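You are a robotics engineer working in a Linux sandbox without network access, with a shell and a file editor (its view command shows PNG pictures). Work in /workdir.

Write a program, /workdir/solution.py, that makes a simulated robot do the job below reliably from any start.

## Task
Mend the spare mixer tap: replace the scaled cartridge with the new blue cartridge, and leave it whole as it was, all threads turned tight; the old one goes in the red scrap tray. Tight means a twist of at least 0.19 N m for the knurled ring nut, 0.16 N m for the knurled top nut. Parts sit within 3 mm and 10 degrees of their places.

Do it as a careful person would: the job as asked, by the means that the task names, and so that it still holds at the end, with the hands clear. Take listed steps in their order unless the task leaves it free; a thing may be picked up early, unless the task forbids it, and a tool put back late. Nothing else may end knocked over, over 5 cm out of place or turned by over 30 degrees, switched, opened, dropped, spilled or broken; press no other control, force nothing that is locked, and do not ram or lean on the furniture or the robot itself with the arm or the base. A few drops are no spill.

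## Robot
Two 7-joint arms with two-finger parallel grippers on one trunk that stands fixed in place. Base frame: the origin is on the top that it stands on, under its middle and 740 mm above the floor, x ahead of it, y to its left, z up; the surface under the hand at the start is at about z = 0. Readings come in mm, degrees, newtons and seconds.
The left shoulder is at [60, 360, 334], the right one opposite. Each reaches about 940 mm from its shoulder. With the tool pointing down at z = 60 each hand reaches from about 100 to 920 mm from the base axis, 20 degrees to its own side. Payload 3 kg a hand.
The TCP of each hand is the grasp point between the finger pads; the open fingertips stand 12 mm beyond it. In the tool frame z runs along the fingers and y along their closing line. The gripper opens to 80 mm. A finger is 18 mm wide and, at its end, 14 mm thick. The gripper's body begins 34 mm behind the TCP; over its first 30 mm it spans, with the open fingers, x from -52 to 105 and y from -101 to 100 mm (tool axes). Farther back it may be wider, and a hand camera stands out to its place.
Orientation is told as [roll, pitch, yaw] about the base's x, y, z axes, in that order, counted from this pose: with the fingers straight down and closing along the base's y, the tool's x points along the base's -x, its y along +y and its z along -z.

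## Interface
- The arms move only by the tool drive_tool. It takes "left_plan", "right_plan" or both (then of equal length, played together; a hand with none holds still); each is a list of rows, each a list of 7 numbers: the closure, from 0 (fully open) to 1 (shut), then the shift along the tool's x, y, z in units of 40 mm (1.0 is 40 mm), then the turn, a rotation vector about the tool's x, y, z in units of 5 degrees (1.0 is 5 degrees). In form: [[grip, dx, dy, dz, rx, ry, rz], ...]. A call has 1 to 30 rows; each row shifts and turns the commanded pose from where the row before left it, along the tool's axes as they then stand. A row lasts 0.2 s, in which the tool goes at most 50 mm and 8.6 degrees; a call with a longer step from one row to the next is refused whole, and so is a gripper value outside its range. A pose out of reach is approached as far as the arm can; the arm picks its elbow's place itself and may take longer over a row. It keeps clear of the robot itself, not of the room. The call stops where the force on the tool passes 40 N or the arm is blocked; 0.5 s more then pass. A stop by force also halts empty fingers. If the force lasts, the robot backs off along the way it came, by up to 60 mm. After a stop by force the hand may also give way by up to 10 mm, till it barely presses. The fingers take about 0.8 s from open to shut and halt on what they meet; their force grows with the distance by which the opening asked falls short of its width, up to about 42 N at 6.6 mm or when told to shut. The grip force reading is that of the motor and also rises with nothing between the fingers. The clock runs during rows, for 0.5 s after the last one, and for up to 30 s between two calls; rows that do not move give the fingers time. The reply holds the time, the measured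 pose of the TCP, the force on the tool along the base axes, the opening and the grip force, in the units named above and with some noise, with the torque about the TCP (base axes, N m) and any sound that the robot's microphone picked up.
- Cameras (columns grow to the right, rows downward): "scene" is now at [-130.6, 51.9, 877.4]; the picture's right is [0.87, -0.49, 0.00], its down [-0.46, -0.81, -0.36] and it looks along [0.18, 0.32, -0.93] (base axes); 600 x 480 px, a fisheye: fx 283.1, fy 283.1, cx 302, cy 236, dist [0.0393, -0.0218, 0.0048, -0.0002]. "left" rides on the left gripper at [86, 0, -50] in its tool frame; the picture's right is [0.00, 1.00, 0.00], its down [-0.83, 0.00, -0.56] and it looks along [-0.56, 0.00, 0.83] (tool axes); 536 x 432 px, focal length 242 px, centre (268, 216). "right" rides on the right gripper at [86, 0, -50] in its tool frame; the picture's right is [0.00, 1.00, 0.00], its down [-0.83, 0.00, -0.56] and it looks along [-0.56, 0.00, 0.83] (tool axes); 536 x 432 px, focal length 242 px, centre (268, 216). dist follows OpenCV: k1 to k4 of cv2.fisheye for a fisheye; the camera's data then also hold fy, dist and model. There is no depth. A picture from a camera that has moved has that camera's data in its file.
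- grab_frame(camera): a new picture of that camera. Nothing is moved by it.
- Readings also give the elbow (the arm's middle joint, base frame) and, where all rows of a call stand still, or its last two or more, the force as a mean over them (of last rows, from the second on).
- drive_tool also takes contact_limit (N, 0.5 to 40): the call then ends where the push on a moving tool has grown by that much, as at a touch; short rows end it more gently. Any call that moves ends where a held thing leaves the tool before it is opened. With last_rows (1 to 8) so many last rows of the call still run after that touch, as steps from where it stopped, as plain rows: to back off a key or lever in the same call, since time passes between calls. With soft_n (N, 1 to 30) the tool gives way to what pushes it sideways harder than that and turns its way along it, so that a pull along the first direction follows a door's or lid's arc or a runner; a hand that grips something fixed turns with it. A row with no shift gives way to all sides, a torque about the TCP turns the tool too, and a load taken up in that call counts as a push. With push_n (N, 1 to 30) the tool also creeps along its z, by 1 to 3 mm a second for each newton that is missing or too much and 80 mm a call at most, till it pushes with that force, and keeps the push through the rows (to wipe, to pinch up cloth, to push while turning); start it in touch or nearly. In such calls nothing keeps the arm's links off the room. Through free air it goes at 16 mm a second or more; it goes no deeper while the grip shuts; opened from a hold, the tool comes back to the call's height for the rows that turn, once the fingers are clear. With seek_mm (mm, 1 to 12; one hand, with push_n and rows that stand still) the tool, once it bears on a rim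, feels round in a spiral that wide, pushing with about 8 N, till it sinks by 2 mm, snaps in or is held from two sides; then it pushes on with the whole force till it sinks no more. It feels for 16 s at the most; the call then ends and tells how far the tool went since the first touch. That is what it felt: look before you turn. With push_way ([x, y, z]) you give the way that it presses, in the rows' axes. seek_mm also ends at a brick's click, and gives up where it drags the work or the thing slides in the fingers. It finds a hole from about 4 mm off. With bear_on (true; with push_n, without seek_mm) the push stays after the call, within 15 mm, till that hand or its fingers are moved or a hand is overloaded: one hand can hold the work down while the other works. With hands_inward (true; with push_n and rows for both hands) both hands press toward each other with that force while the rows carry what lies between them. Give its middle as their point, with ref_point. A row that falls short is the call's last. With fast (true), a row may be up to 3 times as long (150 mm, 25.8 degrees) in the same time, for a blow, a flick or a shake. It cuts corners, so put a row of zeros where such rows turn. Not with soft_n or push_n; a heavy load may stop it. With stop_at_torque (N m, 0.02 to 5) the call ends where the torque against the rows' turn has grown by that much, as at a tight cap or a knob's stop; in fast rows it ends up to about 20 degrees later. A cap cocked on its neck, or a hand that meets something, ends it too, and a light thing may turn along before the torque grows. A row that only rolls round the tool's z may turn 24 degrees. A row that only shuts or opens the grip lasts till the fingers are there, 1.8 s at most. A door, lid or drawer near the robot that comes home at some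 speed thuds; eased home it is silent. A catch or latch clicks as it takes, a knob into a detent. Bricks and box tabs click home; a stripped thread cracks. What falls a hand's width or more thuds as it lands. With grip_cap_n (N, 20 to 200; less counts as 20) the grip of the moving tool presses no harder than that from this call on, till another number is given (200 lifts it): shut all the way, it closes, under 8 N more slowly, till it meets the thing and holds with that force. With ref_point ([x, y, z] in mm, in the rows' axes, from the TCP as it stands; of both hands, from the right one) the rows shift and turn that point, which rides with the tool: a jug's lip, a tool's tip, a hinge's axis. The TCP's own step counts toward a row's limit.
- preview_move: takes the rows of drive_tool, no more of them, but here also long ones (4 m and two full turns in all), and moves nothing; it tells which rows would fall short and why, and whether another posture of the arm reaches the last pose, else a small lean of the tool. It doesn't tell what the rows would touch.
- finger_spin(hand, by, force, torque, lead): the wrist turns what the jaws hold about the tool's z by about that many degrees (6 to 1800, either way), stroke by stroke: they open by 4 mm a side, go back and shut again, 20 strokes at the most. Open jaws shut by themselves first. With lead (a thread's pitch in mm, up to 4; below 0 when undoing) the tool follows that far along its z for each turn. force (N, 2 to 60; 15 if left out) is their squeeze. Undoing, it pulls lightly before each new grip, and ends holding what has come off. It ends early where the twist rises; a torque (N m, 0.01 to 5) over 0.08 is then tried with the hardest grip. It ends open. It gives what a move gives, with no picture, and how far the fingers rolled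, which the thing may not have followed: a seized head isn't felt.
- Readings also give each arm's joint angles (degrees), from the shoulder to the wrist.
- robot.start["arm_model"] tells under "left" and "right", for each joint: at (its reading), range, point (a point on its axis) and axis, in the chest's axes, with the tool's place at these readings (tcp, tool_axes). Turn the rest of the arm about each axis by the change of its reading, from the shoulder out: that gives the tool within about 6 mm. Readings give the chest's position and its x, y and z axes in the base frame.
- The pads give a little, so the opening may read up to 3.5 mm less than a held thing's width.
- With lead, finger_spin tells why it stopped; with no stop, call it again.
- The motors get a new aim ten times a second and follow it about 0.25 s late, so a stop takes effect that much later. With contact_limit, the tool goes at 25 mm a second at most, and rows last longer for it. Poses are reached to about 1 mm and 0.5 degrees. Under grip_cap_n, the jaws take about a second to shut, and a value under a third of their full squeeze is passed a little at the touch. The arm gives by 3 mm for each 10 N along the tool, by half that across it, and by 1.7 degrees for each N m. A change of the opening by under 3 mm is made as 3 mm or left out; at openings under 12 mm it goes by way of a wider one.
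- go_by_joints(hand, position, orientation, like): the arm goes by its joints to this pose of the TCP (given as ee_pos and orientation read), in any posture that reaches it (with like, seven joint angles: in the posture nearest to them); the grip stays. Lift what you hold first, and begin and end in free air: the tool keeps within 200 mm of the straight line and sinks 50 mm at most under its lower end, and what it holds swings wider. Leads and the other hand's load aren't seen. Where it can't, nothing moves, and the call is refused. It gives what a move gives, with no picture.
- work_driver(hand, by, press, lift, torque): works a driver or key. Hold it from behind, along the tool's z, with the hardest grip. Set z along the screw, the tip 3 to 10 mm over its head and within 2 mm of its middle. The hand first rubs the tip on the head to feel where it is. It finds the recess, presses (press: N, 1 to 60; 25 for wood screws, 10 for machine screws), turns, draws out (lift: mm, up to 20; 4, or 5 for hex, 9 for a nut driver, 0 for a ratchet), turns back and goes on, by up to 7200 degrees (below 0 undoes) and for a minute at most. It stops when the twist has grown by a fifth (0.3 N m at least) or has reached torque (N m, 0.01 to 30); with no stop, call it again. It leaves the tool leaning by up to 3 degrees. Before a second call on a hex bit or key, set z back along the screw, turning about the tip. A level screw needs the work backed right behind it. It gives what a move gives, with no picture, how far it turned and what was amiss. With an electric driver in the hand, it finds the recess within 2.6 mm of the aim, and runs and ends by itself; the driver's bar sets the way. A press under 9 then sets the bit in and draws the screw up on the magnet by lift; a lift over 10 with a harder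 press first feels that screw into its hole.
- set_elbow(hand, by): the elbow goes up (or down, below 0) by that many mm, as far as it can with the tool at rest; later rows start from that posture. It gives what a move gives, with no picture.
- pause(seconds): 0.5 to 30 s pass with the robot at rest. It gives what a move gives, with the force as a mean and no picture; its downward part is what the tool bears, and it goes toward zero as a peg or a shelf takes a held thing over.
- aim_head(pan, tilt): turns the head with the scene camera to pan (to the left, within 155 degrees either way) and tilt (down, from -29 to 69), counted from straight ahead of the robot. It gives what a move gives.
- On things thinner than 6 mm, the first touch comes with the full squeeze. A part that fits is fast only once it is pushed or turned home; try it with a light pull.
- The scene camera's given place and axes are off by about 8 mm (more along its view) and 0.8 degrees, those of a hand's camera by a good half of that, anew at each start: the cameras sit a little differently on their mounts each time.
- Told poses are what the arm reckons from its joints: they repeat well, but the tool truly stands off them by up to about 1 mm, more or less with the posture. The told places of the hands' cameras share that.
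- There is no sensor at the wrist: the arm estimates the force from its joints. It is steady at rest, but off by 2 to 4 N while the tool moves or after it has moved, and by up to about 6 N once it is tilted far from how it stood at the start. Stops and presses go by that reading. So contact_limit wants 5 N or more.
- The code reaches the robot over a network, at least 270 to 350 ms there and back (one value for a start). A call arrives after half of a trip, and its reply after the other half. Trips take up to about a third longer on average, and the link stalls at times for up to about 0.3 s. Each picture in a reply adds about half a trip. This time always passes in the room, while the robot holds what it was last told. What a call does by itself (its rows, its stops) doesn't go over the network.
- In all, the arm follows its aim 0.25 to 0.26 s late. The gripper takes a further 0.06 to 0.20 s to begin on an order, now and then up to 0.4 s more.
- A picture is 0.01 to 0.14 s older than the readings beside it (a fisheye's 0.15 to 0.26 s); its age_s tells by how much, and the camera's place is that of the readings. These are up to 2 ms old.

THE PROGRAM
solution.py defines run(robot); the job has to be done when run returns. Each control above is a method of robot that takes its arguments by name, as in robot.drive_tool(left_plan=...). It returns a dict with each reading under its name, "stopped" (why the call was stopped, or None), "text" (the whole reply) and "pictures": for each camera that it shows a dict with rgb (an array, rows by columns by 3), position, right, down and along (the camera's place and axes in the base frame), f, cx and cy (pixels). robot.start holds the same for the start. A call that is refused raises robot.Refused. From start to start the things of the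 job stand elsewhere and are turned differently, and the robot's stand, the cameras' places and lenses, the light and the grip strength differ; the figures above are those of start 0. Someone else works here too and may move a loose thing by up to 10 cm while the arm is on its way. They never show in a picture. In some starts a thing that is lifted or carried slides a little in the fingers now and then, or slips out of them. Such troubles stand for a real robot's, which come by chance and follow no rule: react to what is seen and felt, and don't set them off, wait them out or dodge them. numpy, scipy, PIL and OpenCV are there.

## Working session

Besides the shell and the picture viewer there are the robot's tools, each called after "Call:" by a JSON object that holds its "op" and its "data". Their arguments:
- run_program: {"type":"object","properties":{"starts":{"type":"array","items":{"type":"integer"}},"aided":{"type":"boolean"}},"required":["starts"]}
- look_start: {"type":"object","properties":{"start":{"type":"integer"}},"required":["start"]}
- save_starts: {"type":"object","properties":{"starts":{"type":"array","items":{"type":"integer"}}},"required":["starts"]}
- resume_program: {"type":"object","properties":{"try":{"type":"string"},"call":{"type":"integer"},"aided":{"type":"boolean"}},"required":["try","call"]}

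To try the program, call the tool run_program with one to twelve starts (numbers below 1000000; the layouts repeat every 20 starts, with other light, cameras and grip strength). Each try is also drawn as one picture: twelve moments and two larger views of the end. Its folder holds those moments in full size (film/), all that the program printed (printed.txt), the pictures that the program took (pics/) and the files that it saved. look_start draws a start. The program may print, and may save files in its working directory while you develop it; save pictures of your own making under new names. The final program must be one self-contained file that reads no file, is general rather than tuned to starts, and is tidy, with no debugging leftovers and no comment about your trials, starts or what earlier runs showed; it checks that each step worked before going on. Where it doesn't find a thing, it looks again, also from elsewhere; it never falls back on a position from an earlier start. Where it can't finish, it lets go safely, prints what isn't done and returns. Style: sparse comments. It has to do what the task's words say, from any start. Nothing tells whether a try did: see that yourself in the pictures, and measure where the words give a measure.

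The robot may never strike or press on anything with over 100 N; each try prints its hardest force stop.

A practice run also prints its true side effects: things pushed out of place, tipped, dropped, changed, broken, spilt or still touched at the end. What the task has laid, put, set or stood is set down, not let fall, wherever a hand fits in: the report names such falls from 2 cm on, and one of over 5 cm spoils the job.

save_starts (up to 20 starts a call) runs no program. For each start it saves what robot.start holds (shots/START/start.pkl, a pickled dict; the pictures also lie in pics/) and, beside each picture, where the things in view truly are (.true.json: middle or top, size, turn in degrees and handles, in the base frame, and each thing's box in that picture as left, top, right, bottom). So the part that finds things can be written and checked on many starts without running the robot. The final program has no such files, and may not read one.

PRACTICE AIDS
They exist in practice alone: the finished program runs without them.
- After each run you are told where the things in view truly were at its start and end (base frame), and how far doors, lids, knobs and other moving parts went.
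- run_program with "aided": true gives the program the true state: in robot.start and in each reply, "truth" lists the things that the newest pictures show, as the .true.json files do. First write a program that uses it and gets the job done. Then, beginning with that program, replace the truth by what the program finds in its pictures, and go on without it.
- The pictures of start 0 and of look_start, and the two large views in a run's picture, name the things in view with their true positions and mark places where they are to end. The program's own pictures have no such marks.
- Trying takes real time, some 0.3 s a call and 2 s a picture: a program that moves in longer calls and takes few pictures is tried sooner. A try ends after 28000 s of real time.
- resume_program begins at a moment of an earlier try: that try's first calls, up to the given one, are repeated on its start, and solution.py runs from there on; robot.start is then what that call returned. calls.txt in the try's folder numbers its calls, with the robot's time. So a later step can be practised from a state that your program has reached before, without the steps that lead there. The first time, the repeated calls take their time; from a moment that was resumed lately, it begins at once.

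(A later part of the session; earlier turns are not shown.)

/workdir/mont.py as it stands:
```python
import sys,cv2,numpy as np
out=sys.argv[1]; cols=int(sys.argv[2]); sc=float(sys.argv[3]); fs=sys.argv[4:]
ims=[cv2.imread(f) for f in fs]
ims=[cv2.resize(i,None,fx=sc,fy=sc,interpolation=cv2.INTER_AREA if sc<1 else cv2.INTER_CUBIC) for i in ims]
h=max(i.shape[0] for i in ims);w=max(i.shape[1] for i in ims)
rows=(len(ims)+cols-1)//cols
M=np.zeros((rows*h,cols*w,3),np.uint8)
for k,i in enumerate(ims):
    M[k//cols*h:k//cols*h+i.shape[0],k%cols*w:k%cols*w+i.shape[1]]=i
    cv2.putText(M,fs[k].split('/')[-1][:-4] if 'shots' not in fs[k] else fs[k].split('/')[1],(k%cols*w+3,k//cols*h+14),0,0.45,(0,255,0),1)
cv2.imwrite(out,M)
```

Call:
{"op": "run_program", "data": {"starts": [1], "aided": true}}

```text
start 1: the program ran to its end; ended at 124 s after 31 calls; force stops 0; side effects: none; picture: runs/005_start1/film.png
truly, at the start (base frame, mm): blue cartridge middle [155.0, 164.0, 36.0], turned 70.0 degrees; loose chrome lever middle [282.0, 85.0, 125.0], turned -90.0 degrees; chrome dome middle [282.0, 45.0, 103.0], turned -90.0 degrees; knurled top nut middle [282.0, 45.0, 141.0], turned -90.0 degrees; mend scrap top [282.0, 285.0, 4.0], turned -90.0 degrees; vent tube middle [462.0, -93.0, 51.0], turned 90.0 degrees; tap leaflet middle [529.0, 230.0, 133.0], turned -97.0 degrees; vent tube middle [462.0, -155.0, 51.0], turned 90.0 degrees; vent tube middle [462.0, -217.0, 51.0], turned 90.0 degrees; vent stand middle [462.0, -155.0, 23.0], turned -90.0 degrees; green baby bottle middle [357.0, -100.0, 55.0], turned -70.0 degrees; red scrap tray middle [282.0, 285.0, 13.0], turned -90.0 degrees; yellow baby bottle middle [357.0, -183.0, 55.0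], turned -50.0 degrees
truly, at the end (base frame, mm): blue cartridge middle [155.0, 164.0, 36.0], turned 70.0 degrees; loose chrome lever middle [282.0, 85.0, 124.0], turned -90.0 degrees; chrome dome middle [282.0, 45.0, 103.0], turned -90.0 degrees; knurled top nut middle [282.0, 45.0, 144.0], turned 19.0 degrees; mend scrap top [282.0, 285.0, 4.0], turned -90.0 degrees; yellow hood middle [247.0, -93.0, 23.0], turned 90.0 degrees; green baby bottle middle [357.0, -100.0, 55.0], turned -70.0 degrees; pink collar middle [247.0, -171.0, 10.0], turned 90.0 degrees; yellow baby bottle middle [357.0, -183.0, 55.0], turned -50.0 degrees; vent tube middle [462.0, -155.0, 51.0], turned 90.0 degrees; red scrap tray middle [282.0, 285.0, 13.0], turned -90.0 degrees; vent stand middle [462.0, -155.0, 23.0], turned -90.0 degrees; tap leaflet middle [529.0, 230.0, 133.0], turned -97.0 degrees; teat middle [247.0, -249.0, 19.0], turned 90.0 degrees; vent tube middle [462.0, -217.0, 51.0], turned 90.0 degrees; green hood middle [247.0, -327.0, 23.0], turned 90.0 degrees
.  0.1 0. ] T [-0.03 -0.05  0.03] w 80.1 g 0.1 q [42.6, -6.0, 23.6, 147.1, 3.6, 38.4, 63.3] stop None
-40 t=28.6 [281.1  44.8 199.7] [0.0, 0.1, 0.1] F [-1.7 -0.5 -1.2] T [-0.14 -0.07 -0.02] w 80.1 g 0.1 q [40.0, -2.8, 21.4, 143.6, 1.8, 39.1, 59.9] stop None
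down t=33.2 [282.   45.3 148.2] [0.0, 0.0, 0.0] F [-0.1  0.1  1.7] T [-0.04  0.   -0.01] w 80.1 g 0.1 q [39.7, 4.8, 21.1, 144.7, -3.4, 30.9, 63.7] stop None
spin t=60.1 [282.2  44.9 149.2] [0.0, -0.1, 179.9] F [ 0.  -0.1  0.1] T [-0.02  0.04  0.04] w 35.9 g 0.0 q [7.3, 7.2, 52.6, 144.6, -10.9, 31.5, -110.9] stop None
clock: 60.1
left_ee_pos: [329.4, 600.1, 429.8]
left_orientation: [0.0, -0.1, 0.1]
left_wrist_force: [0.1, -0.9, -1.4]
left_mean force: [0.04, -0.81, -1.5]
left_torque: [0.0, -0.01, 0.11]
left_opening: 80.1
left_grasp_force: 0.0
left_joint angles: [-10.1, -40.4, -24.3, 137.9, -15.6, 80.2, -26.2]
left_elbow: [-91.1, 367.9, 623.0]
right_ee_pos: [282.2, 44.9, 149.2]
right_orientation: [0.0, -0.1, 179.9]
right_wrist_force: [0.0, -0.1, 0.1]
right_mean force: [-0.04, -0.1, 0.14]
right_torque: [-0.02, 0.04, 0.04]
right_opening: 35.9
right_grasp_force: 0.0
right_joint angles: [7.3, 7.2, 52.6, 144.6, -1
     loose chrome lever [282.0, 85.0, 124.0] [117.0, 38.0, 16.0] yaw -90.0 tilt 2 [114.0, 134.0]
     chrome dome [282.0, 45.0, 103.0] [51.0, 51.0, 27.0] yaw -90.0 tilt 0 [89.0, 116.0]
     knurled top nut [282.0, 45.0, 142.0] [24.0, 24.0, 15.0] yaw -90.0 tilt 0 [134.0, 149.0]
spin t=123.4 [282.2  44.1 151. ] [0.3, -0.5, -69.7] F [-0.6  0.5 -0.7] T [-0.23  0.   -0.05] w 35.9 g 0.0 q [-14.8, 15.9, 73.4, 143.6, -28.1, 35.1, -208.7] stop None
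clock: 123.4
left_ee_pos: [329.4, 600.1, 429.8]
left_orientation: [0.0, -0.1, 0.1]
left_wrist_force: [0.1, -1.2, -1.2]
left_mean force: [0.21, -1.05, -1.28]
left_torque: [0.09, -0.02, 0.12]
left_opening: 80.1
left_grasp_force: 0.1
left_joint angles: [-10.1, -40.4, -24.3, 137.9, -15.6, 80.2, -26.2]
left_elbow: [-91.1, 367.9, 623.0]
right_ee_pos: [282.2, 44.1, 151.0]
right_orientation: [0.3, -0.5, -69.7]
right_wrist_force: [-0.6, 0.5, -0.7]
right_mean force: [-0.55, 0.51, -0.76]
right_torque: [-0.23, 0.0, -0.05]
right_opening: 35.9
right_grasp_force: 0.0
right_joint angles: [-14.8, 15.9, 73.4, 1
     loose chrome lever [282.0, 85.0, 124.0] [117.0, 38.0, 16.0] yaw -90.0 tilt 2 [114.0, 134.0]
     chrome dome [282.0, 45.0, 103.0] [51.0, 51.0, 27.0] yaw -90.0 tilt 0 [89.0, 116.0]
     knurled top nut [282.0, 45.0, 144.0] [24.0, 24.0, 15.0] yaw 19.0 tilt 0 [136.0, 151.0]
```

```bash
cd /workdir; cat runs/005*/printed.txt | cut -c1-260 | grep -v "^left_\|^right_\|^chest\|^head"
```

```text
 t=2.3 [329.5 600.  429.8] [-0.1, -0.1, 0.1] F [ 0.2 -1.6 -1.8] T [ 0.1  -0.02  0.19] w 80.1 g 0.0 q [-10.0, -40.4, -24.3, 137.9, -15.6, 80.2, -26.2] stop None
 t=6.5 [282.5  45.  380.3] [0.0, -0.1, 0.0] F [ 1.3 -0.3 -0.1] T [-0.01  0.13 -0.07] w 80.1 g 0.0 q [42.1, -17.6, 17.5, 129.6, 5.6, 67.3, 56.6] stop None
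at t=8.4 [280.8  44.6 199.7] [0.0, 0.0, 0.0] F [-0.6  0.7  0.6] T [-0.21 -0.19  0.07] w 80.1 g 0.1 q [40.6, -2.9, 20.8, 143.7, 1.6, 39.0, 60.2] stop None
zero t=9.6 [281.   44.8 199.7] [0.0, 0.0, 0.0] F [-0.4  0.7  0.6] T [-0.22 -0.19  0.04] w 80.1 g 0.0 q [40.6, -2.8, 20.8, 143.7, 1.6, 38.9, 60.2] stop None
zero t=10.8 [281.   44.8 199.7] [0.0, 0.0, 0.0] F [-0.5  0.7  0.5] T [-0.2  -0.19  0.05] w 80.1 g 0.2 q [40.6, -2.8, 20.8, 143.7, 1.6, 38.9, 60.2] stop None
corr t=11.8 [282.4  44.9 199.6] [0.0, 0.0, 0.0] F [-0.8  0.6  0.1] T [-0.24 -0.19  0.05] w 80.1 g 0.1 q [40.6, -2.7, 20.8, 143.6, 1.5, 39.0, 60.1] stop None
corr t=13.0 [282.4  44.9 199.7] [0.0, 0.0, 0.0] F [-0.8  0.6  0.1] T [-0.22 -0.21  0.04] w 80.1 g 0.1 q [40.6, -2.7, 20.8, 143.6, 1.5, 39.0, 60.1] stop None
corr t=14.1 [282.3  45.  200.8] [0.0, 0.0, 0.0] F [-0.6  0.2 -0.5] T [-0.15 -0.19  0.03] w 80.1 g 0.0 q [40.6, -2.9, 20.8, 143.5, 1.6, 39.1, 60.1] stop None
corr t=15.3 [281.3  45.  199.6] [0.0, 0.0, 0.0] F [0.1 0.3 0.1] T [-0.13 -0.13  0.03] w 80.1 g 0.1 q [40.6, -2.8, 20.8, 143.7, 1.6, 38.9, 60.2] stop None
0.2x t=16.4 [281.4  45.  199.7] [0.0, 0.0, 0.0] F [0.  0.4 0.1] T [-0.17 -0.11  0.06] w 80.1 g 0.1 q [40.6, -2.8, 20.8, 143.7, 1.6, 38.9, 60.2] stop None
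0.2x t=17.5 [281.4  45.  199.7] [0.0, 0.0, 0.0] F [0.1 0.3 0.1] T [-0.13 -0.13  0.04] w 80.1 g 0.0 q [40.6, -2.8, 20.8, 143.7, 1.6, 38.9, 60.2] stop None
0.2x t=18.6 [281.4  45.  199.7] [0.0, 0.0, 0.0] F [0.1 0.3 0.1] T [-0.15 -0.1   0.03] w 80.1 g 0.2 q [40.6, -2.8, 20.8, 143.7, 1.6, 38.9, 60.2] stop None
0.2x t=19.8 [280.7  45.1 199.5] [0.0, 0.0, 0.0] F [ 0.1 -0.1  0.1] T [-0.14 -0.09 -0.01] w 80.1 g 0.1 q [40.7, -2.8, 20.9, 143.7, 1.5, 38.9, 60.3] stop None
-0.2x t=20.8 [280.8  45.  199.4] [0.0, 0.0, 0.0] F [-0.2 -0.1  0. ] T [-0.16 -0.11  0.01] w 80.1 g 0.0 q [40.7, -2.8, 20.9, 143.7, 1.6, 38.9, 60.3] stop None
-0.2x t=21.9 [280.8  45.  199.4] [0.0, 0.0, 0.0] F [-0.2  0.   0. ] T [-0.14 -0.12 -0.03] w 80.1 g 0.0 q [40.7, -2.8, 20.9, 143.7, 1.6, 38.9, 60.3] stop None
-0.2x t=23.1 [280.8  45.  199.4] [0.0, 0.0, 0.0] F [-0.1 -0.1  0.1] T [-0.16 -0.11 -0.01] w 80.1 g 0.1 q [40.7, -2.8, 20.9, 143.7, 1.6, 38.9, 60.3] stop None
-0.2x t=24.1 [281.7  45.3 199.4] [0.0, 0.0, 0.0] F [-0.4 -0.4 -0.1] T [-0.15 -0.15  0.  ] w 80.1 g 0.1 q [40.6, -2.7, 20.8, 143.6, 1.5, 39.0, 60.2] stop None
+40 t=25.2 [240.9  45.3 199.2] [0.0, -0.2, 0.0] F [0.  1.2 0.6] T [-0.11 -0.02  0.09] w 80.1 g 0.1 q [42.9, -5.8, 23.4, 147.0, 3.4, 38.3, 63.5] stop None
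-40 t=26.3 [281.9  45.1 199.2] [0.0, 0.1, 0.0] F [-0.9  0.7 -0.7] T [-0.15 -0.11  0.01] w 80.1 g 0.1 q [40.3, -2.6, 21.1, 143.6, 1.7, 39.0, 60.0] stop None
+40 t=27.4 [241.2  44.4 199.9] [0.0, -0.2, 0.0] F [0.  0.1 0. ] T [-0.03 -0.05  0.03] w 80.1 g 0.1 q [42.6, -6.0, 23.6, 147.1, 3.6, 38.4, 63.3] stop None
-40 t=28.6 [281.1  44.8 199.7] [0.0, 0.1, 0.1] F [-1.7 -0.5 -1.2] T [-0.14 -0.07 -0.02] w 80.1 g 0.1 q [40.0, -2.8, 21.4, 143.6, 1.8, 39.1, 59.9] stop None
down t=33.2 [282.   45.3 148.2] [0.0, 0.0, 0.0] F [-0.1  0.1  1.7] T [-0.04  0.   -0.01] w 80.1 g 0.1 q [39.7, 4.8, 21.1, 144.7, -3.4, 30.9, 63.7] stop None
spin t=60.1 [282.2  44.9 149.2] [0.0, -0.1, 179.9] F [ 0.  -0.1  0.1] T [-0.02  0.04  0.04] w 35.9 g 0.0 q [7.3, 7.2, 52.6, 144.6, -10.9, 31.5, -110.9] stop None
clock: 60.1
     loose chrome lever [282.0, 85.0, 124.0] [117.0, 38.0, 16.0] yaw -90.0 tilt 2 [114.0, 134.0]
     chrome dome [282.0, 45.0, 103.0] [51.0, 51.0, 27.0] yaw -90.0 tilt 0 [89.0, 116.0]
     knurled top nut [282.0, 45.0, 142.0] [24.0, 24.0, 15.0] yaw -90.0 tilt 0 [134.0, 149.0]
spin t=123.4 [282.2  44.1 151. ] [0.3, -0.5, -69.7] F [-0.6  0.5 -0.7] T [-0.23  0.   -0.05] w 35.9 g 0.0 q [-14.8, 15.9, 73.4, 143.6, -28.1, 35.1, -208.7] stop None
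clock: 123.4
     loose chrome lever [282.0, 85.0, 124.0] [117.0, 38.0, 16.0] yaw -90.0 tilt 2 [114.0, 134.0]
     chrome dome [282.0, 45.0, 103.0] [51.0, 51.0, 27.0] yaw -90.0 tilt 0 [89.0, 116.0]
     knurled top nut [282.0, 45.0, 144.0] [24.0, 24.0, 15.0] yaw 19.0 tilt 0 [136.0, 151.0]
```

```bash
cd /workdir; cat runs/005*/calls.txt | tail -8; ls -la --time-style=full-iso runs/005*/ runs/005*/pics | grep -v json; python3 mont.py v/m.png 2 1.6 $(ls runs/005*/pics/0[1-9]*_right.png)
```

```text
24 30.1 s grab_frame
25 32.0 s drive_tool
26 33.2 s drive_tool
27 33.6 s grab_frame
28 60.1 s finger_spin
29 60.5 s grab_frame
30 123.4 s finger_spin
31 123.8 s grab_frame
runs/005_start1/:
total 1152
drwxr-xr-x 4 agent agent    4096 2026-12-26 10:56:36.069474916 +0000 .
drwxr-xr-x 7 agent agent    4096 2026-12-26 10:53:32.773467185 +0000 ..
-rw-r--r-- 1 agent agent     641 1970-01-01 00:00:00.000000000 +0000 calls.txt
drwxr-xr-x 2 agent agent    4096 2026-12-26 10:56:36.061474916 +0000 film
-rw-r--r-- 1 agent agent 1144338 1970-01-01 00:00:00.000000000 +0000 film.png
drwxr-xr-x 2 agent agent    4096 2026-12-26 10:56:20.918357659 +0000 pics
-rw-r--r-- 1 agent agent    5519 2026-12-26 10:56:20.921474277 +0000 printed.txt
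-rw-r--r-- 1 agent agent    3471 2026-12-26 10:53:32.779171927 +0000 solution.py

runs/005_start1/pics:
total 2116
drwxr-xr-x 2 agent agent   4096 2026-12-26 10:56:20.918357659 +0000 .
drwxr-xr-x 4 agent agent   4096 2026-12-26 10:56:36.069474916 +0000 ..
-rw-r--r-- 1 agent agent 289937 1970-01-01 00:00:00.000000000 +0000 000_left.png
-rw-r--r-- 1 agent agent 274811 1970-01-01 00:00:00.000000000 +0000 000_right.png
-rw-r--r-- 1 agent agent 370867 1970-01-01 00:00:00.000000000 +0000 000_scene.png
-rw-r--r-- 1 agent agent 299730 1970-01-01 00:00:00.000000000 +0000 029_right.png
-rw-r--r-- 1 agent agent 290748 1970-01-01 00:00:00.000000000 +0000 032_right.png
-rw-r--r-- 1 agent agent 284207 1970-01-01 00:00:00.000000000 +0000 036_right.png
-rw-r--r-- 1 agent agent 304387 1970-01-01 00:00:00.000000000 +0000 039_right.png
```

View /workdir/v/m.png

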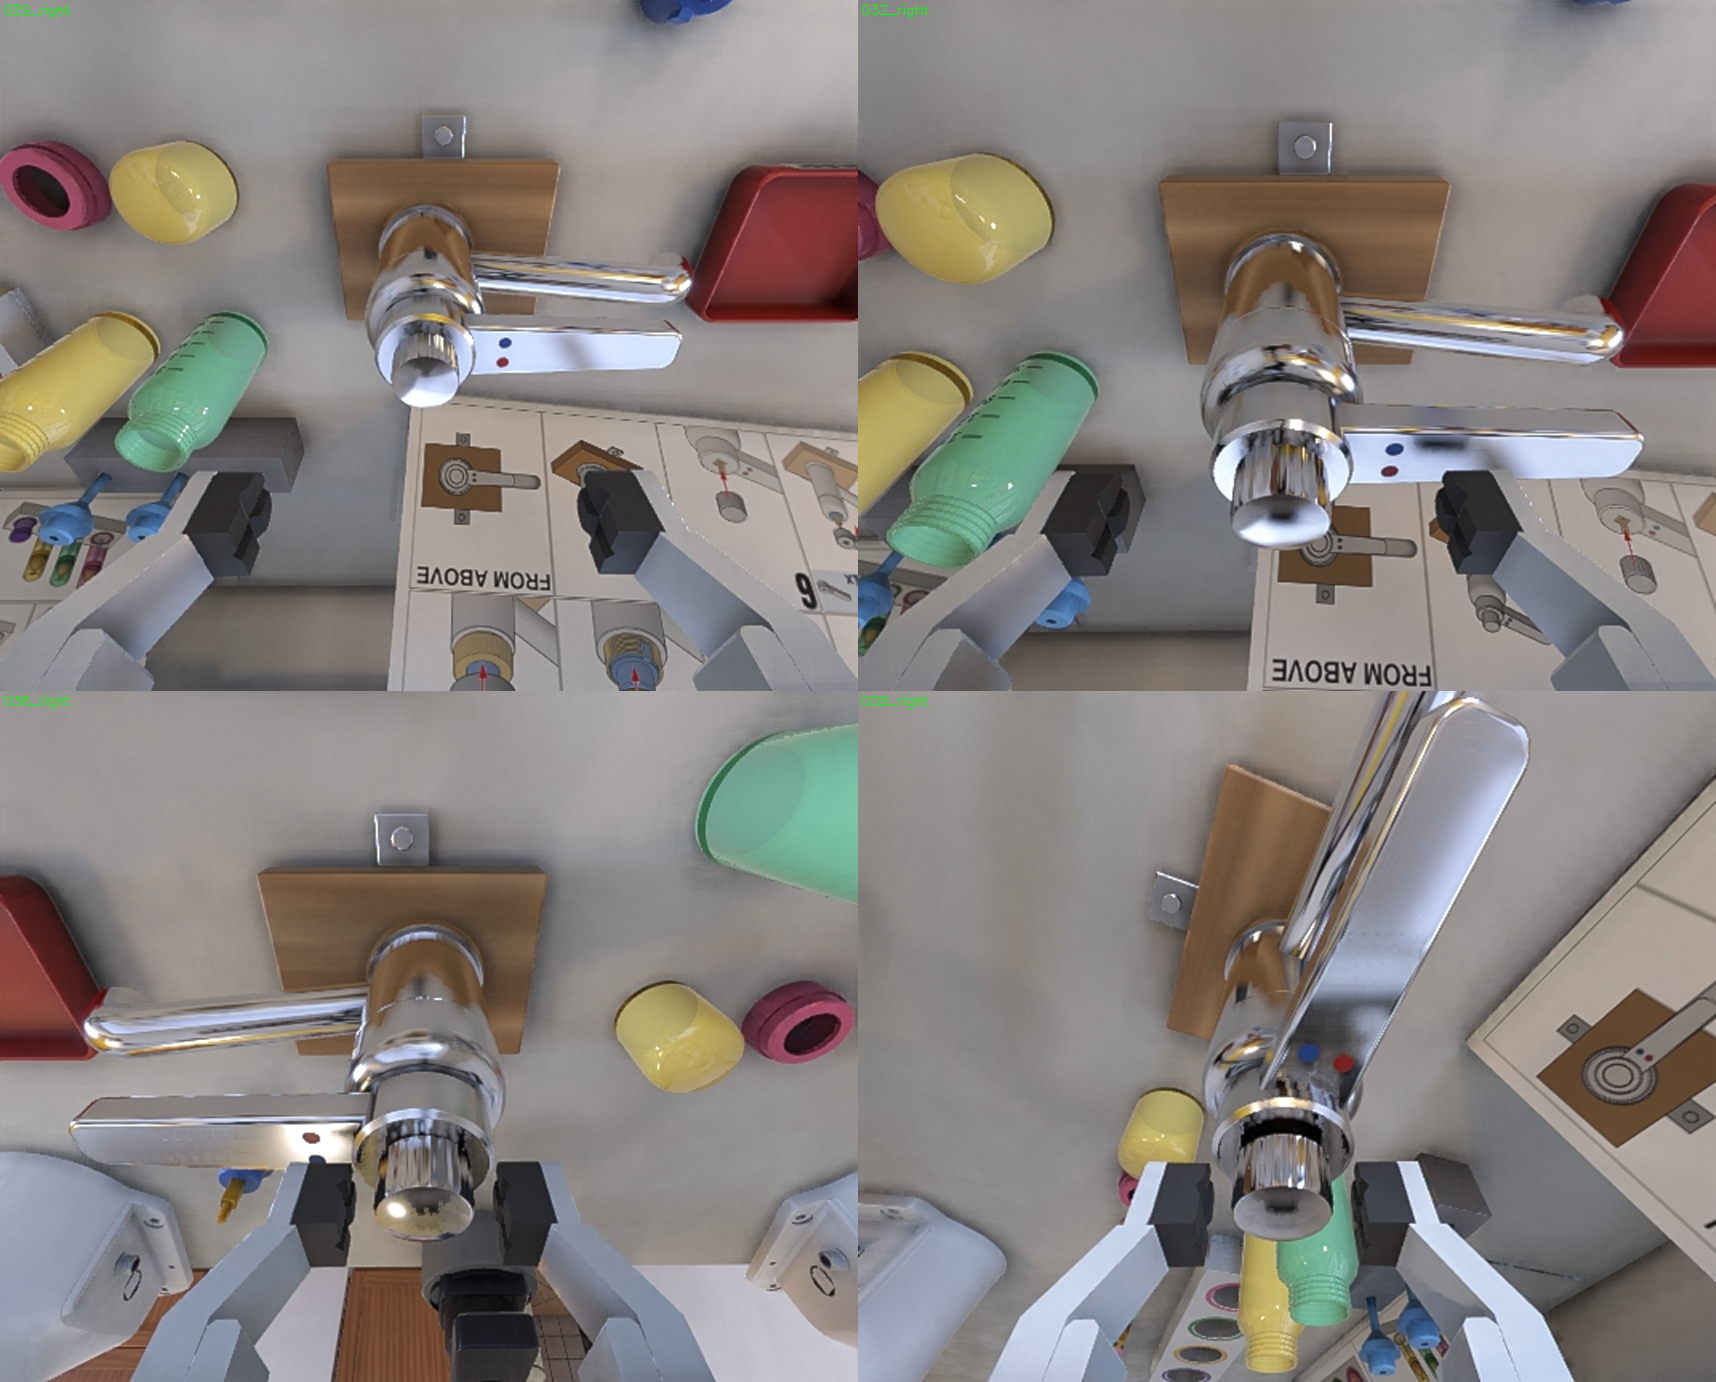

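```bash
cd /workdir; cat > base.py <<'E'
import numpy as np, cv2, pickle, time
from scipy.spatial.transform import Rotation as Rot

R0 = np.diag([-1.0, 1.0, -1.0])
def rpy(o): return Rot.from_euler('xyz', o, degrees=True).as_matrix() @ R0
def down(yaw=0, pitch=0, roll=0): return rpy([roll, pitch, yaw])
T0=time.time()
def extra(r):
    return ' | '.join(l for l in r['text'].split('\n') if not l.startswith(('left_','right_','chest','head','clock')))
class Arm:
    def __init__(s, robot, side):
        s.robot, s.side = robot, side
        s.take(robot.start); s.sync()
        s.grip = 1.0 if s.r[side+'_grasp_force']>3 else float(np.clip(1-s.w/80,0,1))
    def sync(s):
        s.cp, s.cR = s.p.copy(), s.R.copy()
    def take(s, r):
        s.r = r
        s.p = np.array(r[s.side + '_ee_pos'], float)
        s.R = rpy(r[s.side + '_orientation'])
        s.f = np.array(r[s.side + '_wrist_force'], float)
        s.t = np.array(r[s.side + '_torque'], float)
        s.w = r[s.side + '_opening']
        s.q = r[s.side + '_joint angles']
        return r
    def log(s, tag='', x=False):
        r=s.r
        print(tag, 't=%.1f/%.0f'%(r['clock'],time.time()-T0), s.p, r[s.side+'_orientation'], 'F', s.f, 'T', s.t, 'w', s.w, 'g', r[s.side+'_grasp_force'], 'q', [round(v) for v in s.q], r['stopped'] or '', extra(r) if x else '')
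    def rows(s, p, R, step=40, turn=8):
        dv = Rot.from_matrix(s.cR.T @ R).as_rotvec()
        n = max(1, int(np.ceil(max(np.linalg.norm(p - s.cp) / step, np.degrees(np.linalg.norm(dv)) / turn))))
        out = []
        for i in range(n):
            Ri = s.cR @ Rot.from_rotvec(dv * i / n).as_matrix()
            out.append([s.grip, *(Ri.T @ (p - s.cp) / n / 40), *(np.degrees(dv) / n / 5)])
        return [[float(v) for v in r] for r in out]
    def drive(s, rows, **kw):
        r=s.take(s.robot.drive_tool(**{s.side + '_plan': rows}, **kw))
        for w in rows:
            s.cp=s.cp+s.cR@np.array(w[1:4])*40; s.cR=s.cR@Rot.from_rotvec(np.radians(w[4:])*5).as_matrix()
        if r['stopped'] or 'push_n' in kw or 'soft_n' in kw or np.linalg.norm(s.cp-s.p)>6: s.sync()
        return r
    def move(s, p, R=None, step=40, turn=8, **kw):
        p = np.array(p, float); R = s.cR if R is None else R
        rows = s.rows(p, R, step, turn)
        for i in range(0, len(rows), 30):
            r = s.drive(rows[i:i + 30], **kw)
            if r['stopped']: break
        return r
    def roll(s, deg, dz=0, rate=23, **kw):
        n=int(np.ceil(abs(deg)/rate))
        return s.drive([[s.grip,0,0,dz/n/40,0,0,deg/n/5]]*n, **kw)
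    def jaws(s, w, **kw):
        s.grip = float(np.clip(1 - w / 80, 0, 1))
        return s.drive([[s.grip, 0, 0, 0, 0, 0, 0]], **kw)
    def spin(s, **kw):
        r=s.take(s.robot.finger_spin(hand=s.side, **kw)); s.sync()
        s.grip = 1.0 if r[s.side+'_grasp_force']>3 else float(np.clip(1-s.w/80,0,1))
        s.log('spin',True); return r
    def pic(s,*names):
        r=s.robot.grab_frame(camera=s.side)
        if names: T(r,*names)
        return r
def T(r,*names):
    for t in r['truth']:
        if any(n in t['name'] for n in names): print('    ',t['name'],t.get('centre'),t['size'],'yaw',t['yaw'],'tilt',t.get('tilt'),t.get('foot_top_z'))
def truth(r, name):
    for t in r['truth']:
        if name in t['name']: return t
E
cat > e4.py <<'E'
def run(robot):
    A = Arm(robot,'right')
    print(extra(robot.start)); A.log()
    A.roll(-280); A.log('back',True)
    A.pic('nut')
    A.spin(by=-1800,force=20,lead=-1.25); A.pic('nut')
    if A.w>28:
        A.spin(by=-1800,force=20,lead=-1.25); A.pic('nut')
E
cat base.py e4.py > solution.py
```

```text
(no output)
```

Call:
{"op": "resume_program", "data": {"try": "005_start1", "call": 30, "aided": true}}

```text
start 1: the program ran to its end; ended at 158 s after 4 calls; force stops 0; side effects: mend top is still touched; picture: runs/006_start1/film.png
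truly, at the start (base frame, mm): blue cartridge middle [155.0, 164.0, 36.0], turned 70.0 degrees; loose chrome lever middle [282.0, 85.0, 125.0], turned -90.0 degrees; chrome dome middle [282.0, 45.0, 103.0], turned -90.0 degrees; knurled top nut middle [282.0, 45.0, 141.0], turned -90.0 degrees; mend scrap top [282.0, 285.0, 4.0], turned -90.0 degrees; vent tube middle [462.0, -93.0, 51.0], turned 90.0 degrees; tap leaflet middle [529.0, 230.0, 133.0], turned -97.0 degrees; vent tube middle [462.0, -155.0, 51.0], turned 90.0 degrees; vent tube middle [462.0, -217.0, 51.0], turned 90.0 degrees; vent stand middle [462.0, -155.0, 23.0], turned -90.0 degrees; green baby bottle middle [357.0, -100.0, 55.0], turned -70.0 degrees; red scrap tray middle [282.0, 285.0, 13.0], turned -90.0 degrees; yellow baby bottle middle [357.0, -183.0, 55.0], turned -50.0 degrees
truly, at the end (base frame, mm): blue cartridge middle [155.0, 164.0, 36.0], turned 70.0 degrees; loose chrome lever middle [282.0, 85.0, 124.0], turned -90.0 degrees; chrome dome middle [282.0, 45.0, 103.0], turned -90.0 degrees; knurled top nut middle [282.0, 45.0, 149.0], turned 0.0 degrees; scaled cartridge middle [281.0, 45.0, 107.0], turned -90.0 degrees; mend scrap top [282.0, 285.0, 4.0], turned -90.0 degrees; yellow hood middle [247.0, -93.0, 23.0], turned 90.0 degrees; green baby bottle middle [357.0, -100.0, 55.0], turned -70.0 degrees; pink collar middle [247.0, -171.0, 10.0], turned 90.0 degrees; yellow baby bottle middle [357.0, -183.0, 55.0], turned -50.0 degrees; vent tube middle [462.0, -155.0, 51.0], turned 90.0 degrees; red scrap tray middle [282.0, 285.0, 13.0], turned -90.0 degrees; vent stand middle [462.0, -155.0, 23.0], turned -90.0 degrees; tap leaflet middle [529.0, 230.0, 133.0], turned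 -97.0 degrees; teat middle [247.0, -249.0, 19.0], turned 90.0 degrees; vent tube middle [462.0, -217.0, 51.0], turned 90.0 degrees
fingers rolled: -830.0 | strokes: 6
 t=123.4/168 [282.1  44.3 150.9] [0.3, -0.5, -69.7] F [-0.6  0.5 -0.7] T [-0.23  0.   -0.05] w 35.9 g 0.0 q [-15, 16, 73, 144, -28, 35, -209]  
back t=125.8/170 [282.6  44.5 151.3] [0.3, -0.7, -39.6] F [ 1.1 -0.5  1.1] T [ 0.    0.1  -0.04] w 35.9 g 0.1 q [-26, 84, 92, 138, -85, 88, -209]  right hand out of reach, approached as far as the arm can: row 2 (row 2: joint 7 at its end (1 is at the shoulder); short by 0.0 mm and 13.0 degrees) | right joints allow a turn about the tool's z of: [330.0, 0.0]
     knurled top nut [282.0, 45.0, 144.0] [24.0, 24.0, 15.0] yaw 19.0 tilt 0 [136.0, 151.0]
spin t=156.9/218 [281.8  45.5 155.9] [0.4, -0.5, -59.7] F [-0.1 -0.4 -0.6] T [-0.05  0.   -0.03] w 22.9 g 18.9 q [-26, 64, 89, 138, -73, 71, -192] it has come off its thread and is still held fingers rolled: -340.0 | strokes: 3 | stopped: it has come off its thread and is still held
     knurled top nut [282.0, 45.0, 149.0] [24.0, 24.0, 15.0] yaw 0.0 tilt 1 [141.0, 157.0]
```

```bash
cd /workdir; cat runs/006*/printed.txt
```

```text
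fingers rolled: -830.0 | strokes: 6
 t=123.4/168 [282.1  44.3 150.9] [0.3, -0.5, -69.7] F [-0.6  0.5 -0.7] T [-0.23  0.   -0.05] w 35.9 g 0.0 q [-15, 16, 73, 144, -28, 35, -209]  
back t=125.8/170 [282.6  44.5 151.3] [0.3, -0.7, -39.6] F [ 1.1 -0.5  1.1] T [ 0.    0.1  -0.04] w 35.9 g 0.1 q [-26, 84, 92, 138, -85, 88, -209]  right hand out of reach, approached as far as the arm can: row 2 (row 2: joint 7 at its end (1 is at the shoulder); short by 0.0 mm and 13.0 degrees) | right joints allow a turn about the tool's z of: [330.0, 0.0]
     knurled top nut [282.0, 45.0, 144.0] [24.0, 24.0, 15.0] yaw 19.0 tilt 0 [136.0, 151.0]
spin t=156.9/218 [281.8  45.5 155.9] [0.4, -0.5, -59.7] F [-0.1 -0.4 -0.6] T [-0.05  0.   -0.03] w 22.9 g 18.9 q [-26, 64, 89, 138, -73, 71, -192] it has come off its thread and is still held fingers rolled: -340.0 | strokes: 3 | stopped: it has come off its thread and is still held
     knurled top nut [282.0, 45.0, 149.0] [24.0, 24.0, 15.0] yaw 0.0 tilt 1 [141.0, 157.0]
```

```bash
cd /workdir
cat > e5.py <<'E'
def unscrew(A,w,pitch,name):
    A.roll(80-A.q[6]); A.log('wound')
    for k in range(9):
        A.jaws(0,grip_cap_n=30); A.log('grip')
        A.roll(-264,dz=-pitch*264/360); A.log('undo',True)
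        z=A.p[2]; f=A.f[2]
        A.move(A.cp+[0,0,2.5]); A.log('pull')
        if A.p[2]-z>1.7 and A.f[2]-f>-3.5:
            A.pic(name); return
        A.move(A.cp-[0,0,2.5])
        A.jaws(w+10); A.roll(264)
        if k<2: A.pic(name)
def park(A,xy,z,w,name):
    A.move([A.cp[0],A.cp[1],200],step=20); A.log('up'); 
    A.move([xy[0],xy[1],200]); A.move([xy[0],xy[1],z+6]); A.log('above')
    A.move([xy[0],xy[1],z-5],step=1,contact_limit=6); A.log('touch',True)
    A.jaws(w+14); A.move(A.cp+[0,0,50]); A.pic(name); A.move([xy[0],xy[1],200])
def run(robot):
    L = Arm(robot, 'left'); A = Arm(robot,'right')
    L.move([330,600,430])
    A.move([A.p[0],A.p[1],380]); A.move([282,45,380],down(0))
    A.move([282,45,200]); A.jaws(40)
    A.move([283.5,46.5,147.5],step=15); A.log('down')
    A.jaws(0,grip_cap_n=200); A.log('grip y'); A.jaws(36); A.log()
    A.roll(-90); A.log(); A.jaws(0); A.log('grip x'); A.jaws(36); A.log()
    A.move([282,45,147.5])
    unscrew(A,24,1.0,'nut')
    A.move(A.cp+[0,0,25],step=10); A.roll(-45-A.q[6]); A.move(A.cp,down(90)); A.pic('nut')
    park(A,(180,-60),18,24,'nut')
    A.move([282,45,200]); A.move([282,45,160]); A.pic('lever','cartr')
    A.jaws(54); A.move([282,45,129],step=15); A.jaws(0); A.log('lever'); A.pic('lever','cartr')
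    A.move([282,45,160],step=4); A.log('lifted'); A.pic('lever','cartr')
    park(A,(110,-40),12,38,'lever')
    A.move([282,45,200]); A.move([282,45,150]); A.pic('dome','cartr')
    A.jaws(66); A.move([282,45,103],step=15); A.jaws(0); A.log('dome'); A.pic('dome','cartr')
    A.move([282,45,165],step=4); A.log('lifted'); A.pic('dome','cartr','ring')
    park(A,(180,10),14,51,'dome')
    A.move([282,45,200]); A.move([282,45,130]); A.pic('ring','cartr')
    A.move([282,45,130],down(0)); A.pic('ring','cartr')
E
cat base.py e5.py > solution.py
```

```text
(no output)
```

Call:
{"op": "run_program", "data": {"starts": [1], "aided": true}}

```text
start 1: the program ran to its end; ended at 183 s after 102 calls; force stops 1, the hardest at 40 N; side effects: none; picture: runs/007_start1/film.png
truly, at the start (base frame, mm): blue cartridge middle [155.0, 164.0, 36.0], turned 70.0 degrees; loose chrome lever middle [282.0, 85.0, 125.0], turned -90.0 degrees; chrome dome middle [282.0, 45.0, 103.0], turned -90.0 degrees; knurled top nut middle [282.0, 45.0, 141.0], turned -90.0 degrees; mend scrap top [282.0, 285.0, 4.0], turned -90.0 degrees; vent tube middle [462.0, -93.0, 51.0], turned 90.0 degrees; tap leaflet middle [529.0, 230.0, 133.0], turned -97.0 degrees; vent tube middle [462.0, -155.0, 51.0], turned 90.0 degrees; vent tube middle [462.0, -217.0, 51.0], turned 90.0 degrees; vent stand middle [462.0, -155.0, 23.0], turned -90.0 degrees; green baby bottle middle [357.0, -100.0, 55.0], turned -70.0 degrees; red scrap tray middle [282.0, 285.0, 13.0], turned -90.0 degrees; yellow baby bottle middle [357.0, -183.0, 55.0], turned -50.0 degrees
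truly, at the end (base frame, mm): blue cartridge middle [155.0, 164.0, 36.0], turned 70.0 degrees; loose chrome lever middle [114.0, -4.0, 8.0], turned -86.0 degrees; knurled ring nut middle [282.0, 45.0, 100.0], turned -90.0 degrees; chrome dome middle [181.0, 10.0, 14.0], turned -90.0 degrees; knurled top nut middle [180.0, -60.0, 8.0], turned -101.0 degrees; scaled cartridge middle [281.0, 45.0, 107.0], turned -90.0 degrees; mend scrap top [282.0, 285.0, 4.0], turned -90.0 degrees; yellow hood middle [247.0, -93.0, 23.0], turned 90.0 degrees; green baby bottle middle [357.0, -100.0, 55.0], turned -70.0 degrees; vent tube middle [462.0, -93.0, 51.0], turned 90.0 degrees; pink collar middle [247.0, -171.0, 10.0], turned 90.0 degrees; yellow baby bottle middle [357.0, -183.0, 55.0], turned -50.0 degrees; red scrap tray middle [282.0, 285.0, 13.0], turned -90.0 degrees; vent tube middle [462.0, -155.0, 51.0], turned 90.0 degrees; vent stand middle [462.0, -155.0, 23.0], turned -90.0 degrees; tap leaflet middle [529.0, 230.0, 133.0], turned -97.0 degrees
0.17 -0.05 -0.1 ] w 50.7 g 27.7 q [-7, 26, 63, 142, -44, 33, 3]  
     blue cartridge [155.0, 164.0, 36.0] [35.0, 38.0, 72.0] yaw 70.0 tilt 0 [0.0, 72.0]
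     chrome dome [282.0, 45.0, 103.0] [51.0, 51.0, 27.0] yaw -90.0 tilt 0 [89.0, 116.0]
     scaled cartridge [280.0, 46.0, 107.0] [35.0, 38.0, 72.0] yaw -90.0 tilt 0 [71.0, 143.0]
lifted t=164.1/244 [282.3  45.3 165.9] [-0.1, 0.0, 90.0] F [-0.2 -2.6 -1.2] T [ 0.25  0.07 -0.06] w 50.4 g 27.6 q [-24, 20, 82, 143, -33, 39, -5]  
     blue cartridge [155.0, 164.0, 36.0] [35.0, 38.0, 72.0] yaw 70.0 tilt 0 [0.0, 72.0]
     knurled ring nut [282.0, 45.0, 100.0] [45.0, 45.0, 15.0] yaw -90.0 tilt 0 [92.0, 107.0]
     chrome dome [282.0, 44.0, 157.0] [51.0, 51.0, 27.0] yaw -90.0 tilt 1 [143.0, 171.0]
     scaled cartridge [281.0, 45.0, 107.0] [35.0, 38.0, 72.0] yaw -90.0 tilt 0 [71.0, 143.0]
up t=166.0/248 [282.1  45.1 201.1] [-0.1, 0.1, 90.0] F [-0.6  0.2  0. ] T [-0.02  0.02  0.01] w 50.4 g 27.5 q [-36, 21, 96, 142, -30, 44, -7]  
above t=169.6/255 [180.4  11.6  73.3] [-0.2, 0.0, 90.0] F [-0.2 -0.3  0.9] T [-0.15  0.08 -0.01] w 50.4 g 26.6 q [9, 18, 54, 154, -46, 21, 15] stopped in row 5 (right hand): the force on the tool passed its limit at 40 N (the readings are from after the stop); the commanded pose is now the measured one 
touch t=170.7/257 [180.7  11.4  73. ] [0.0, 0.1, 89.9] F [-0.3  0.1 -1.2] T [-0.09  0.06 -0.1 ] w 50.4 g 26.8 q [8, 18, 54, 154, -46, 21, 15] stopped in row 1 (right hand): the force on the tool changed by as much as was asked; the commanded pose now lies on the row's line, as far along as the tool got right joints allow a turn about the tool's z of: [130.0, -240.0] | stops so far: 1, the hardest at 40 N | stopped in row 1 (right hand): the force on the tool changed by as much as was asked; the commanded pose now lies on the row's line, as far along as the tool got
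     chrome dome [181.0, 10.0, 14.0] [51.0, 51.0, 27.0] yaw -90.0 tilt 0 [0.0, 27.0]
     blue cartridge [155.0, 164.0, 36.0] [35.0, 38.0, 72.0] yaw 70.0 tilt 0 [0.0, 72.0]
     knurled ring nut [282.0, 45.0, 100.0] [45.0, 45.0, 15.0] yaw -90.0 tilt 0 [92.0, 107.0]
     scaled cartridge [281.0, 45.0, 107.0] [35.0, 38.0, 72.0] yaw -90.0 tilt 0 [71.0, 143.0]
     blue cartridge [155.0, 164.0, 36.0] [35.0, 38.0, 72.0] yaw 70.0 tilt 0 [0.0, 72.0]
     knurled ring nut [282.0, 45.0, 100.0] [45.0, 45.0, 15.0] yaw -90.0 tilt 0 [92.0, 107.0]
     scaled cartridge [281.0, 45.0, 107.0] [35.0, 38.0, 72.0] yaw -90.0 tilt 0 [71.0, 143.0]
```

```bash
cd /workdir; cat runs/007*/printed.txt | head -c 7000
```

```text
down t=11.8/11 [284.3  46.6 147.6] [0.0, 0.0, 0.0] F [-0.6 -0.7  1. ] T [-0.12 -0.16 -0.07] w 40.0 g 0.0 q [40, 5, 20, 144, -4, 31, 64]  
grip y t=13.4/14 [284.3  45.  147.4] [-0.1, 0.1, 0.0] F [-1.2 -5.4  1.1] T [-0.11 -0.14 -0.07] w 22.6 g 40.1 q [40, 5, 20, 144, -3, 31, 64]  
 t=15.2/17 [284.3  44.9 147.3] [-0.1, 0.0, 0.0] F [-1.1 -0.3  0.4] T [-0.14 -0.16 -0.1 ] w 35.6 g 0.1 q [40, 5, 20, 145, -3, 31, 64]  
 t=16.9/18 [284.2  46.5 148. ] [0.2, 0.1, 90.6] F [-0.5 -0.7  0.5] T [-0.04 -0.13  0.05] w 35.6 g 0.2 q [34, 5, 27, 144, -4, 31, -26]  
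grip x t=18.3/21 [281.9  46.7 147.8] [0.2, 0.2, 90.3] F [-5.8 -0.6  1.2] T [ 0.01 -0.09  0.09] w 22.6 g 39.4 q [34, 5, 27, 144, -4, 31, -26]  
 t=20.2/24 [281.9  46.7 147.7] [0.2, 0.2, 90.3] F [-0.4 -0.4  0.6] T [ 0.03 -0.1   0.06] w 35.6 g 0.0 q [34, 5, 27, 144, -4, 31, -26]  
wound t=23.5/27 [283.2  45.  147.8] [-0.1, 0.1, -16.1] F [-0.1 -0.5 -0.1] T [ 0.08 -0.12  0.11] w 35.6 g 0.1 q [40, 5, 21, 145, -3, 31, 80]  
grip t=25.0/30 [283.   44.8 147.6] [-0.1, 0.1, -15.8] F [-0.7 -0.9  0. ] T [ 0.16 -0.13  0.06] w 23.1 g 26.8 q [40, 5, 21, 145, -3, 31, 79]  
undo t=28.2/37 [281.7  44.1 148.1] [-0.1, 0.0, -111.6] F [-3.5 -1.9  1.8] T [-0.12 -0.1   0.07] w 23.1 g 26.9 q [20, 6, 40, 145, -7, 31, -182]  right joints allow a turn about the tool's z of: [300.0, -60.0]
pull t=29.3/39 [281.7  44.1 148.1] [-0.1, -0.2, -111.5] F [-2.9 -1.2 -7.2] T [-0.09 -0.13  0.07] w 23.1 g 26.8 q [20, 6, 40, 145, -7, 31, -182]  
     knurled top nut [282.0, 45.0, 141.0] [24.0, 24.0, 15.0] yaw 174.0 tilt 0 [134.0, 149.0]
grip t=37.8/53 [282.7  44.8 148.8] [0.0, -0.2, -15.9] F [0.1 0.5 1.6] T [-0.08  0.06 -0.13] w 23.1 g 27.8 q [38, 5, 22, 145, -4, 31, 80]  
undo t=41.3/61 [281.7  44.4 149.4] [0.0, -0.2, -111.3] F [-2.8 -3.1  2.2] T [-0.04  0.16  0.  ] w 23.1 g 27.6 q [19, 6, 42, 145, -7, 32, -182]  right joints allow a turn about the tool's z of: [300.0, -60.0]
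pull t=42.4/64 [281.7  44.4 149.4] [-0.1, -0.2, -111.4] F [-1.4 -1.4 -7. ] T [-0.07  0.09  0.01] w 23.1 g 27.9 q [19, 6, 42, 145, -7, 32, -182]  
     knurled top nut [282.0, 45.0, 142.0] [24.0, 24.0, 15.0] yaw 78.0 tilt 0 [134.0, 150.0]
grip t=51.0/77 [282.1  45.  150.2] [-0.1, -0.3, -15.7] F [ 0.8  0.1 -0.4] T [-0.08  0.17 -0.07] w 22.9 g 27.8 q [37, 4, 24, 145, -4, 31, 80]  
undo t=54.4/85 [281.8  45.1 150.8] [0.0, -0.3, -111.6] F [-3.5 -2.8  3.8] T [-0.02 -0.01  0.06] w 22.9 g 27.2 q [18, 6, 42, 144, -7, 32, -182]  right joints allow a turn about the tool's z of: [300.0, -60.0]
pull t=55.5/88 [281.8  45.1 150.8] [0.0, -0.3, -111.9] F [-2.7  0.3 -5.8] T [0.01 0.01 0.04] w 22.9 g 26.8 q [18, 6, 42, 144, -7, 32, -182]  
grip t=63.4/98 [282.6  44.7 151.4] [-0.2, 0.1, -16.0] F [-0.4 -0.5  0.7] T [ 0.05 -0.02 -0.06] w 22.9 g 27.4 q [36, 4, 25, 145, -3, 32, 80]  
undo t=66.6/104 [281.9  44.3 152. ] [-0.1, -0.1, -111.6] F [-2.3 -0.6  0.4] T [-0.19  0.02  0.  ] w 22.9 g 26.6 q [18, 5, 43, 145, -7, 32, -182]  right joints allow a turn about the tool's z of: [300.0, -60.0]
pull t=67.8/106 [281.9  44.3 152. ] [-0.1, -0.1, -111.8] F [-1.4  2.3 -9. ] T [-0.19  0.01 -0.01] w 22.9 g 27.4 q [18, 5, 43, 145, -6, 32, -182]  
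grip t=75.4/117 [282.8  44.8 152.6] [0.0, -0.1, -16.0] F [ 0.   0.5 -0.1] T [-0.15  0.15  0.05] w 22.9 g 27.6 q [35, 4, 26, 145, -4, 32, 80]  
undo t=78.8/123 [281.7  44.4 153.2] [-0.1, -0.1, -111.5] F [-3.3 -1.2  2.7] T [-0.02 -0.1  -0.03] w 22.9 g 27.4 q [18, 5, 42, 145, -6, 32, -183]  right joints allow a turn about the tool's z of: [300.0, -60.0]
pull t=79.8/124 [281.7  44.4 153.2] [-0.1, -0.1, -111.7] F [-2.2  1.6 -6.2] T [ 0.01 -0.09 -0.03] w 22.9 g 27.2 q [18, 5, 42, 145, -6, 32, -183]  
grip t=87.8/135 [282.2  44.9 153.4] [0.0, 0.0, -15.8] F [ 0.2  1.5 -0.1] T [-0.33 -0.04  0.1 ] w 23.1 g 27.9 q [35, 4, 26, 145, -4, 32, 80]  
undo t=91.1/141 [282.3  44.8 154.1] [-0.1, 0.1, -111.9] F [0.  0.  1.3] T [-0.07  0.1  -0.12] w 23.1 g 27.5 q [18, 5, 42, 145, -6, 32, -183]  right joints allow a turn about the tool's z of: [300.0, -60.0]
pull t=92.2/144 [282.3  45.  156.6] [-0.1, 0.1, -112.1] F [-0.1  0.2  0.2] T [-0.08  0.11 -0.1 ] w 23.1 g 27.5 q [18, 4, 43, 145, -5, 32, -183]  
     knurled top nut [282.0, 45.0, 147.0] [24.0, 24.0, 15.0] yaw 54.0 tilt 0 [140.0, 155.0]
     knurled top nut [283.0, 45.0, 173.0] [24.0, 24.0, 15.0] yaw -104.0 tilt 0 [165.0, 181.0]
up t=99.9/158 [282.5  44.8 202.4] [0.0, -0.1, 89.9] F [-0.6  1.4 -0.8] T [-0.18  0.06 -0.02] w 23.1 g 27.5 q [19, -4, 42, 144, 4, 39, -32]  
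above t=104.2/165 [180.3 -60.1  26.4] [0.0, 0.0, 90.0] F [-0.4 -0.3  1. ] T [-0.03  0.08 -0.01] w 22.9 g 26.5 q [36, 18, 18, 160, -63, 6, 25]  
touch t=107.5/172 [180.6 -60.1  18.1] [0.0, 0.0, 90.0] F [-0.2  0.2  1.4] T [-0.07  0.09  0.03] w 22.9 g 26.2 q [38, 20, 14, 159, -68, 5, 30] stopped in row 12 (right hand): the force on the tool changed by as much as was asked; the commanded pose now lies on the row's line, as far along as the tool got right joints allow a turn about the tool's z of: [190.0, -240.0] | stopped in row 12 (right hand): the force on the tool changed by as much as was asked; the commanded pose now lies on the row's line, as far along as the tool got
     knurled top nut [180.0, -60.0, 8.0] [24.0, 24.0, 15.0] yaw -101.0 tilt 0 [0.0, 15.0]
     blue cartridge [155.0, 164.0, 36.0] [35.0, 38.0, 72.0] yaw 70.0 tilt 0 [0.0, 72.0]
     loose chrome lever [282.0, 85.0, 123.0] [117.0, 38.0, 16.0] yaw -90.0 tilt 4 [110.0, 135.0]
     scaled cartridge [281.0, 45.0, 107.0] [35.0, 38.0, 72.0] yaw -90.0 tilt 0 [71.0, 143.0]
lever t=121.2/187 [282.2  44.9 128.8] [0.0, 0.0, 90.0] F [0.  0.5 0.8] T [-0.15  0.05 -0.01] w 37.4 g 27.3 q [2, 14, 56, 144, -24, 30, -12]  
     blue cartridge [155.0, 164.0, 36.0] [35.0, 38.0, 72.0] yaw 70.0 tilt 0 [0.0, 72.0]
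     loose chrome lever [282.0, 85.0, 123.0] [117.0, 38.0, 16.0] yaw -90.0 tilt 4 [110.0, 135.0]
     scaled cartridge [281.0, 45.0, 107.0] [35.0, 38.0, 72.0] yaw -90.0 tilt 0 [71.0, 143.0]
lifted t=124.2/192 [282.   44.7 160. ] [-0.1, 0.1, 90.0] F [ 0.1  0.9 -0.7] T [-0.19 -0.1  -0.03] w 37.4 g 27.6 q [-4, 6, 65, 144, -11, 33, -21]  
     blue cartridge [155.0, 164.0, 36.0] [35.0, 38.0, 72.0] yaw 70.0 tilt 0 [0.0, 72.0]
     loose chrome lever [282.0, 85.0, 154.0] [117.0, 38.0, 16.0] yaw -90.0 tilt 4 [142.0, 167.0]
     scaled cartridge [281.0, 45.0, 107.0] [35.0, 38.0, 72.0] yaw -90.0 tilt 0 [71.0, 143.0]
up t=126.4/195 [281.8  44.7 200.1] [0.0, 0.1, 90.0] F [-0.3 -0.1 -2.3] T [-0.1  -0.11 -0.05] w 37.4 g 27.6 q [-8, -7, 70, 143, 11, 40, -37]  
above t=130.7/201 [110.8 -40.1  67. ] [0.0, 0.1, 90.0] F [-0.2  0.1 -1.1] T [-0.13  0.15  0.11] w 37.4 g 26.9 q [-38, -8, 129, 167, 36, 10, -34]  
touch t=145.7/222 [110.1 -40.4  63.7] [0.0, 0.1, 90.0] F [-0.5  0.5 -0.2] T [-0.1   0.14  0.09] w 37.4 g 27.4 q [-44, -8, 135, 166, 37, 10, -35]  right joints allow a turn about the tool's z of: [0.0, -140.0]
     loose chrome lever [114.0, -4.0, 8.0] [117.0, 38.0, 16.0] yaw -86.0 tilt 0 [0.0, 16.0]
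     blue cartridge [155.0, 164.0, 36.0] [35.0, 38.0, 72.0]
```

```bash
cd /workdir; ls runs/007*/pics/*.png | xargs -n1 basename | tr '\n' ' '; F=($(ls runs/007*/pics/*_right.png)); python3 mont.py v/m.png 4 0.9 ${F[@]:4:12}
```

```text
000_left.png 000_right.png 000_scene.png 026_right.png 035_right.png 064_right.png 069_right.png 078_right.png 082_right.png 087_right.png 090_right.png 101_right.png 106_right.png 110_right.png 113_right.png 121_right.png 125_right.png 127_right.png 
```

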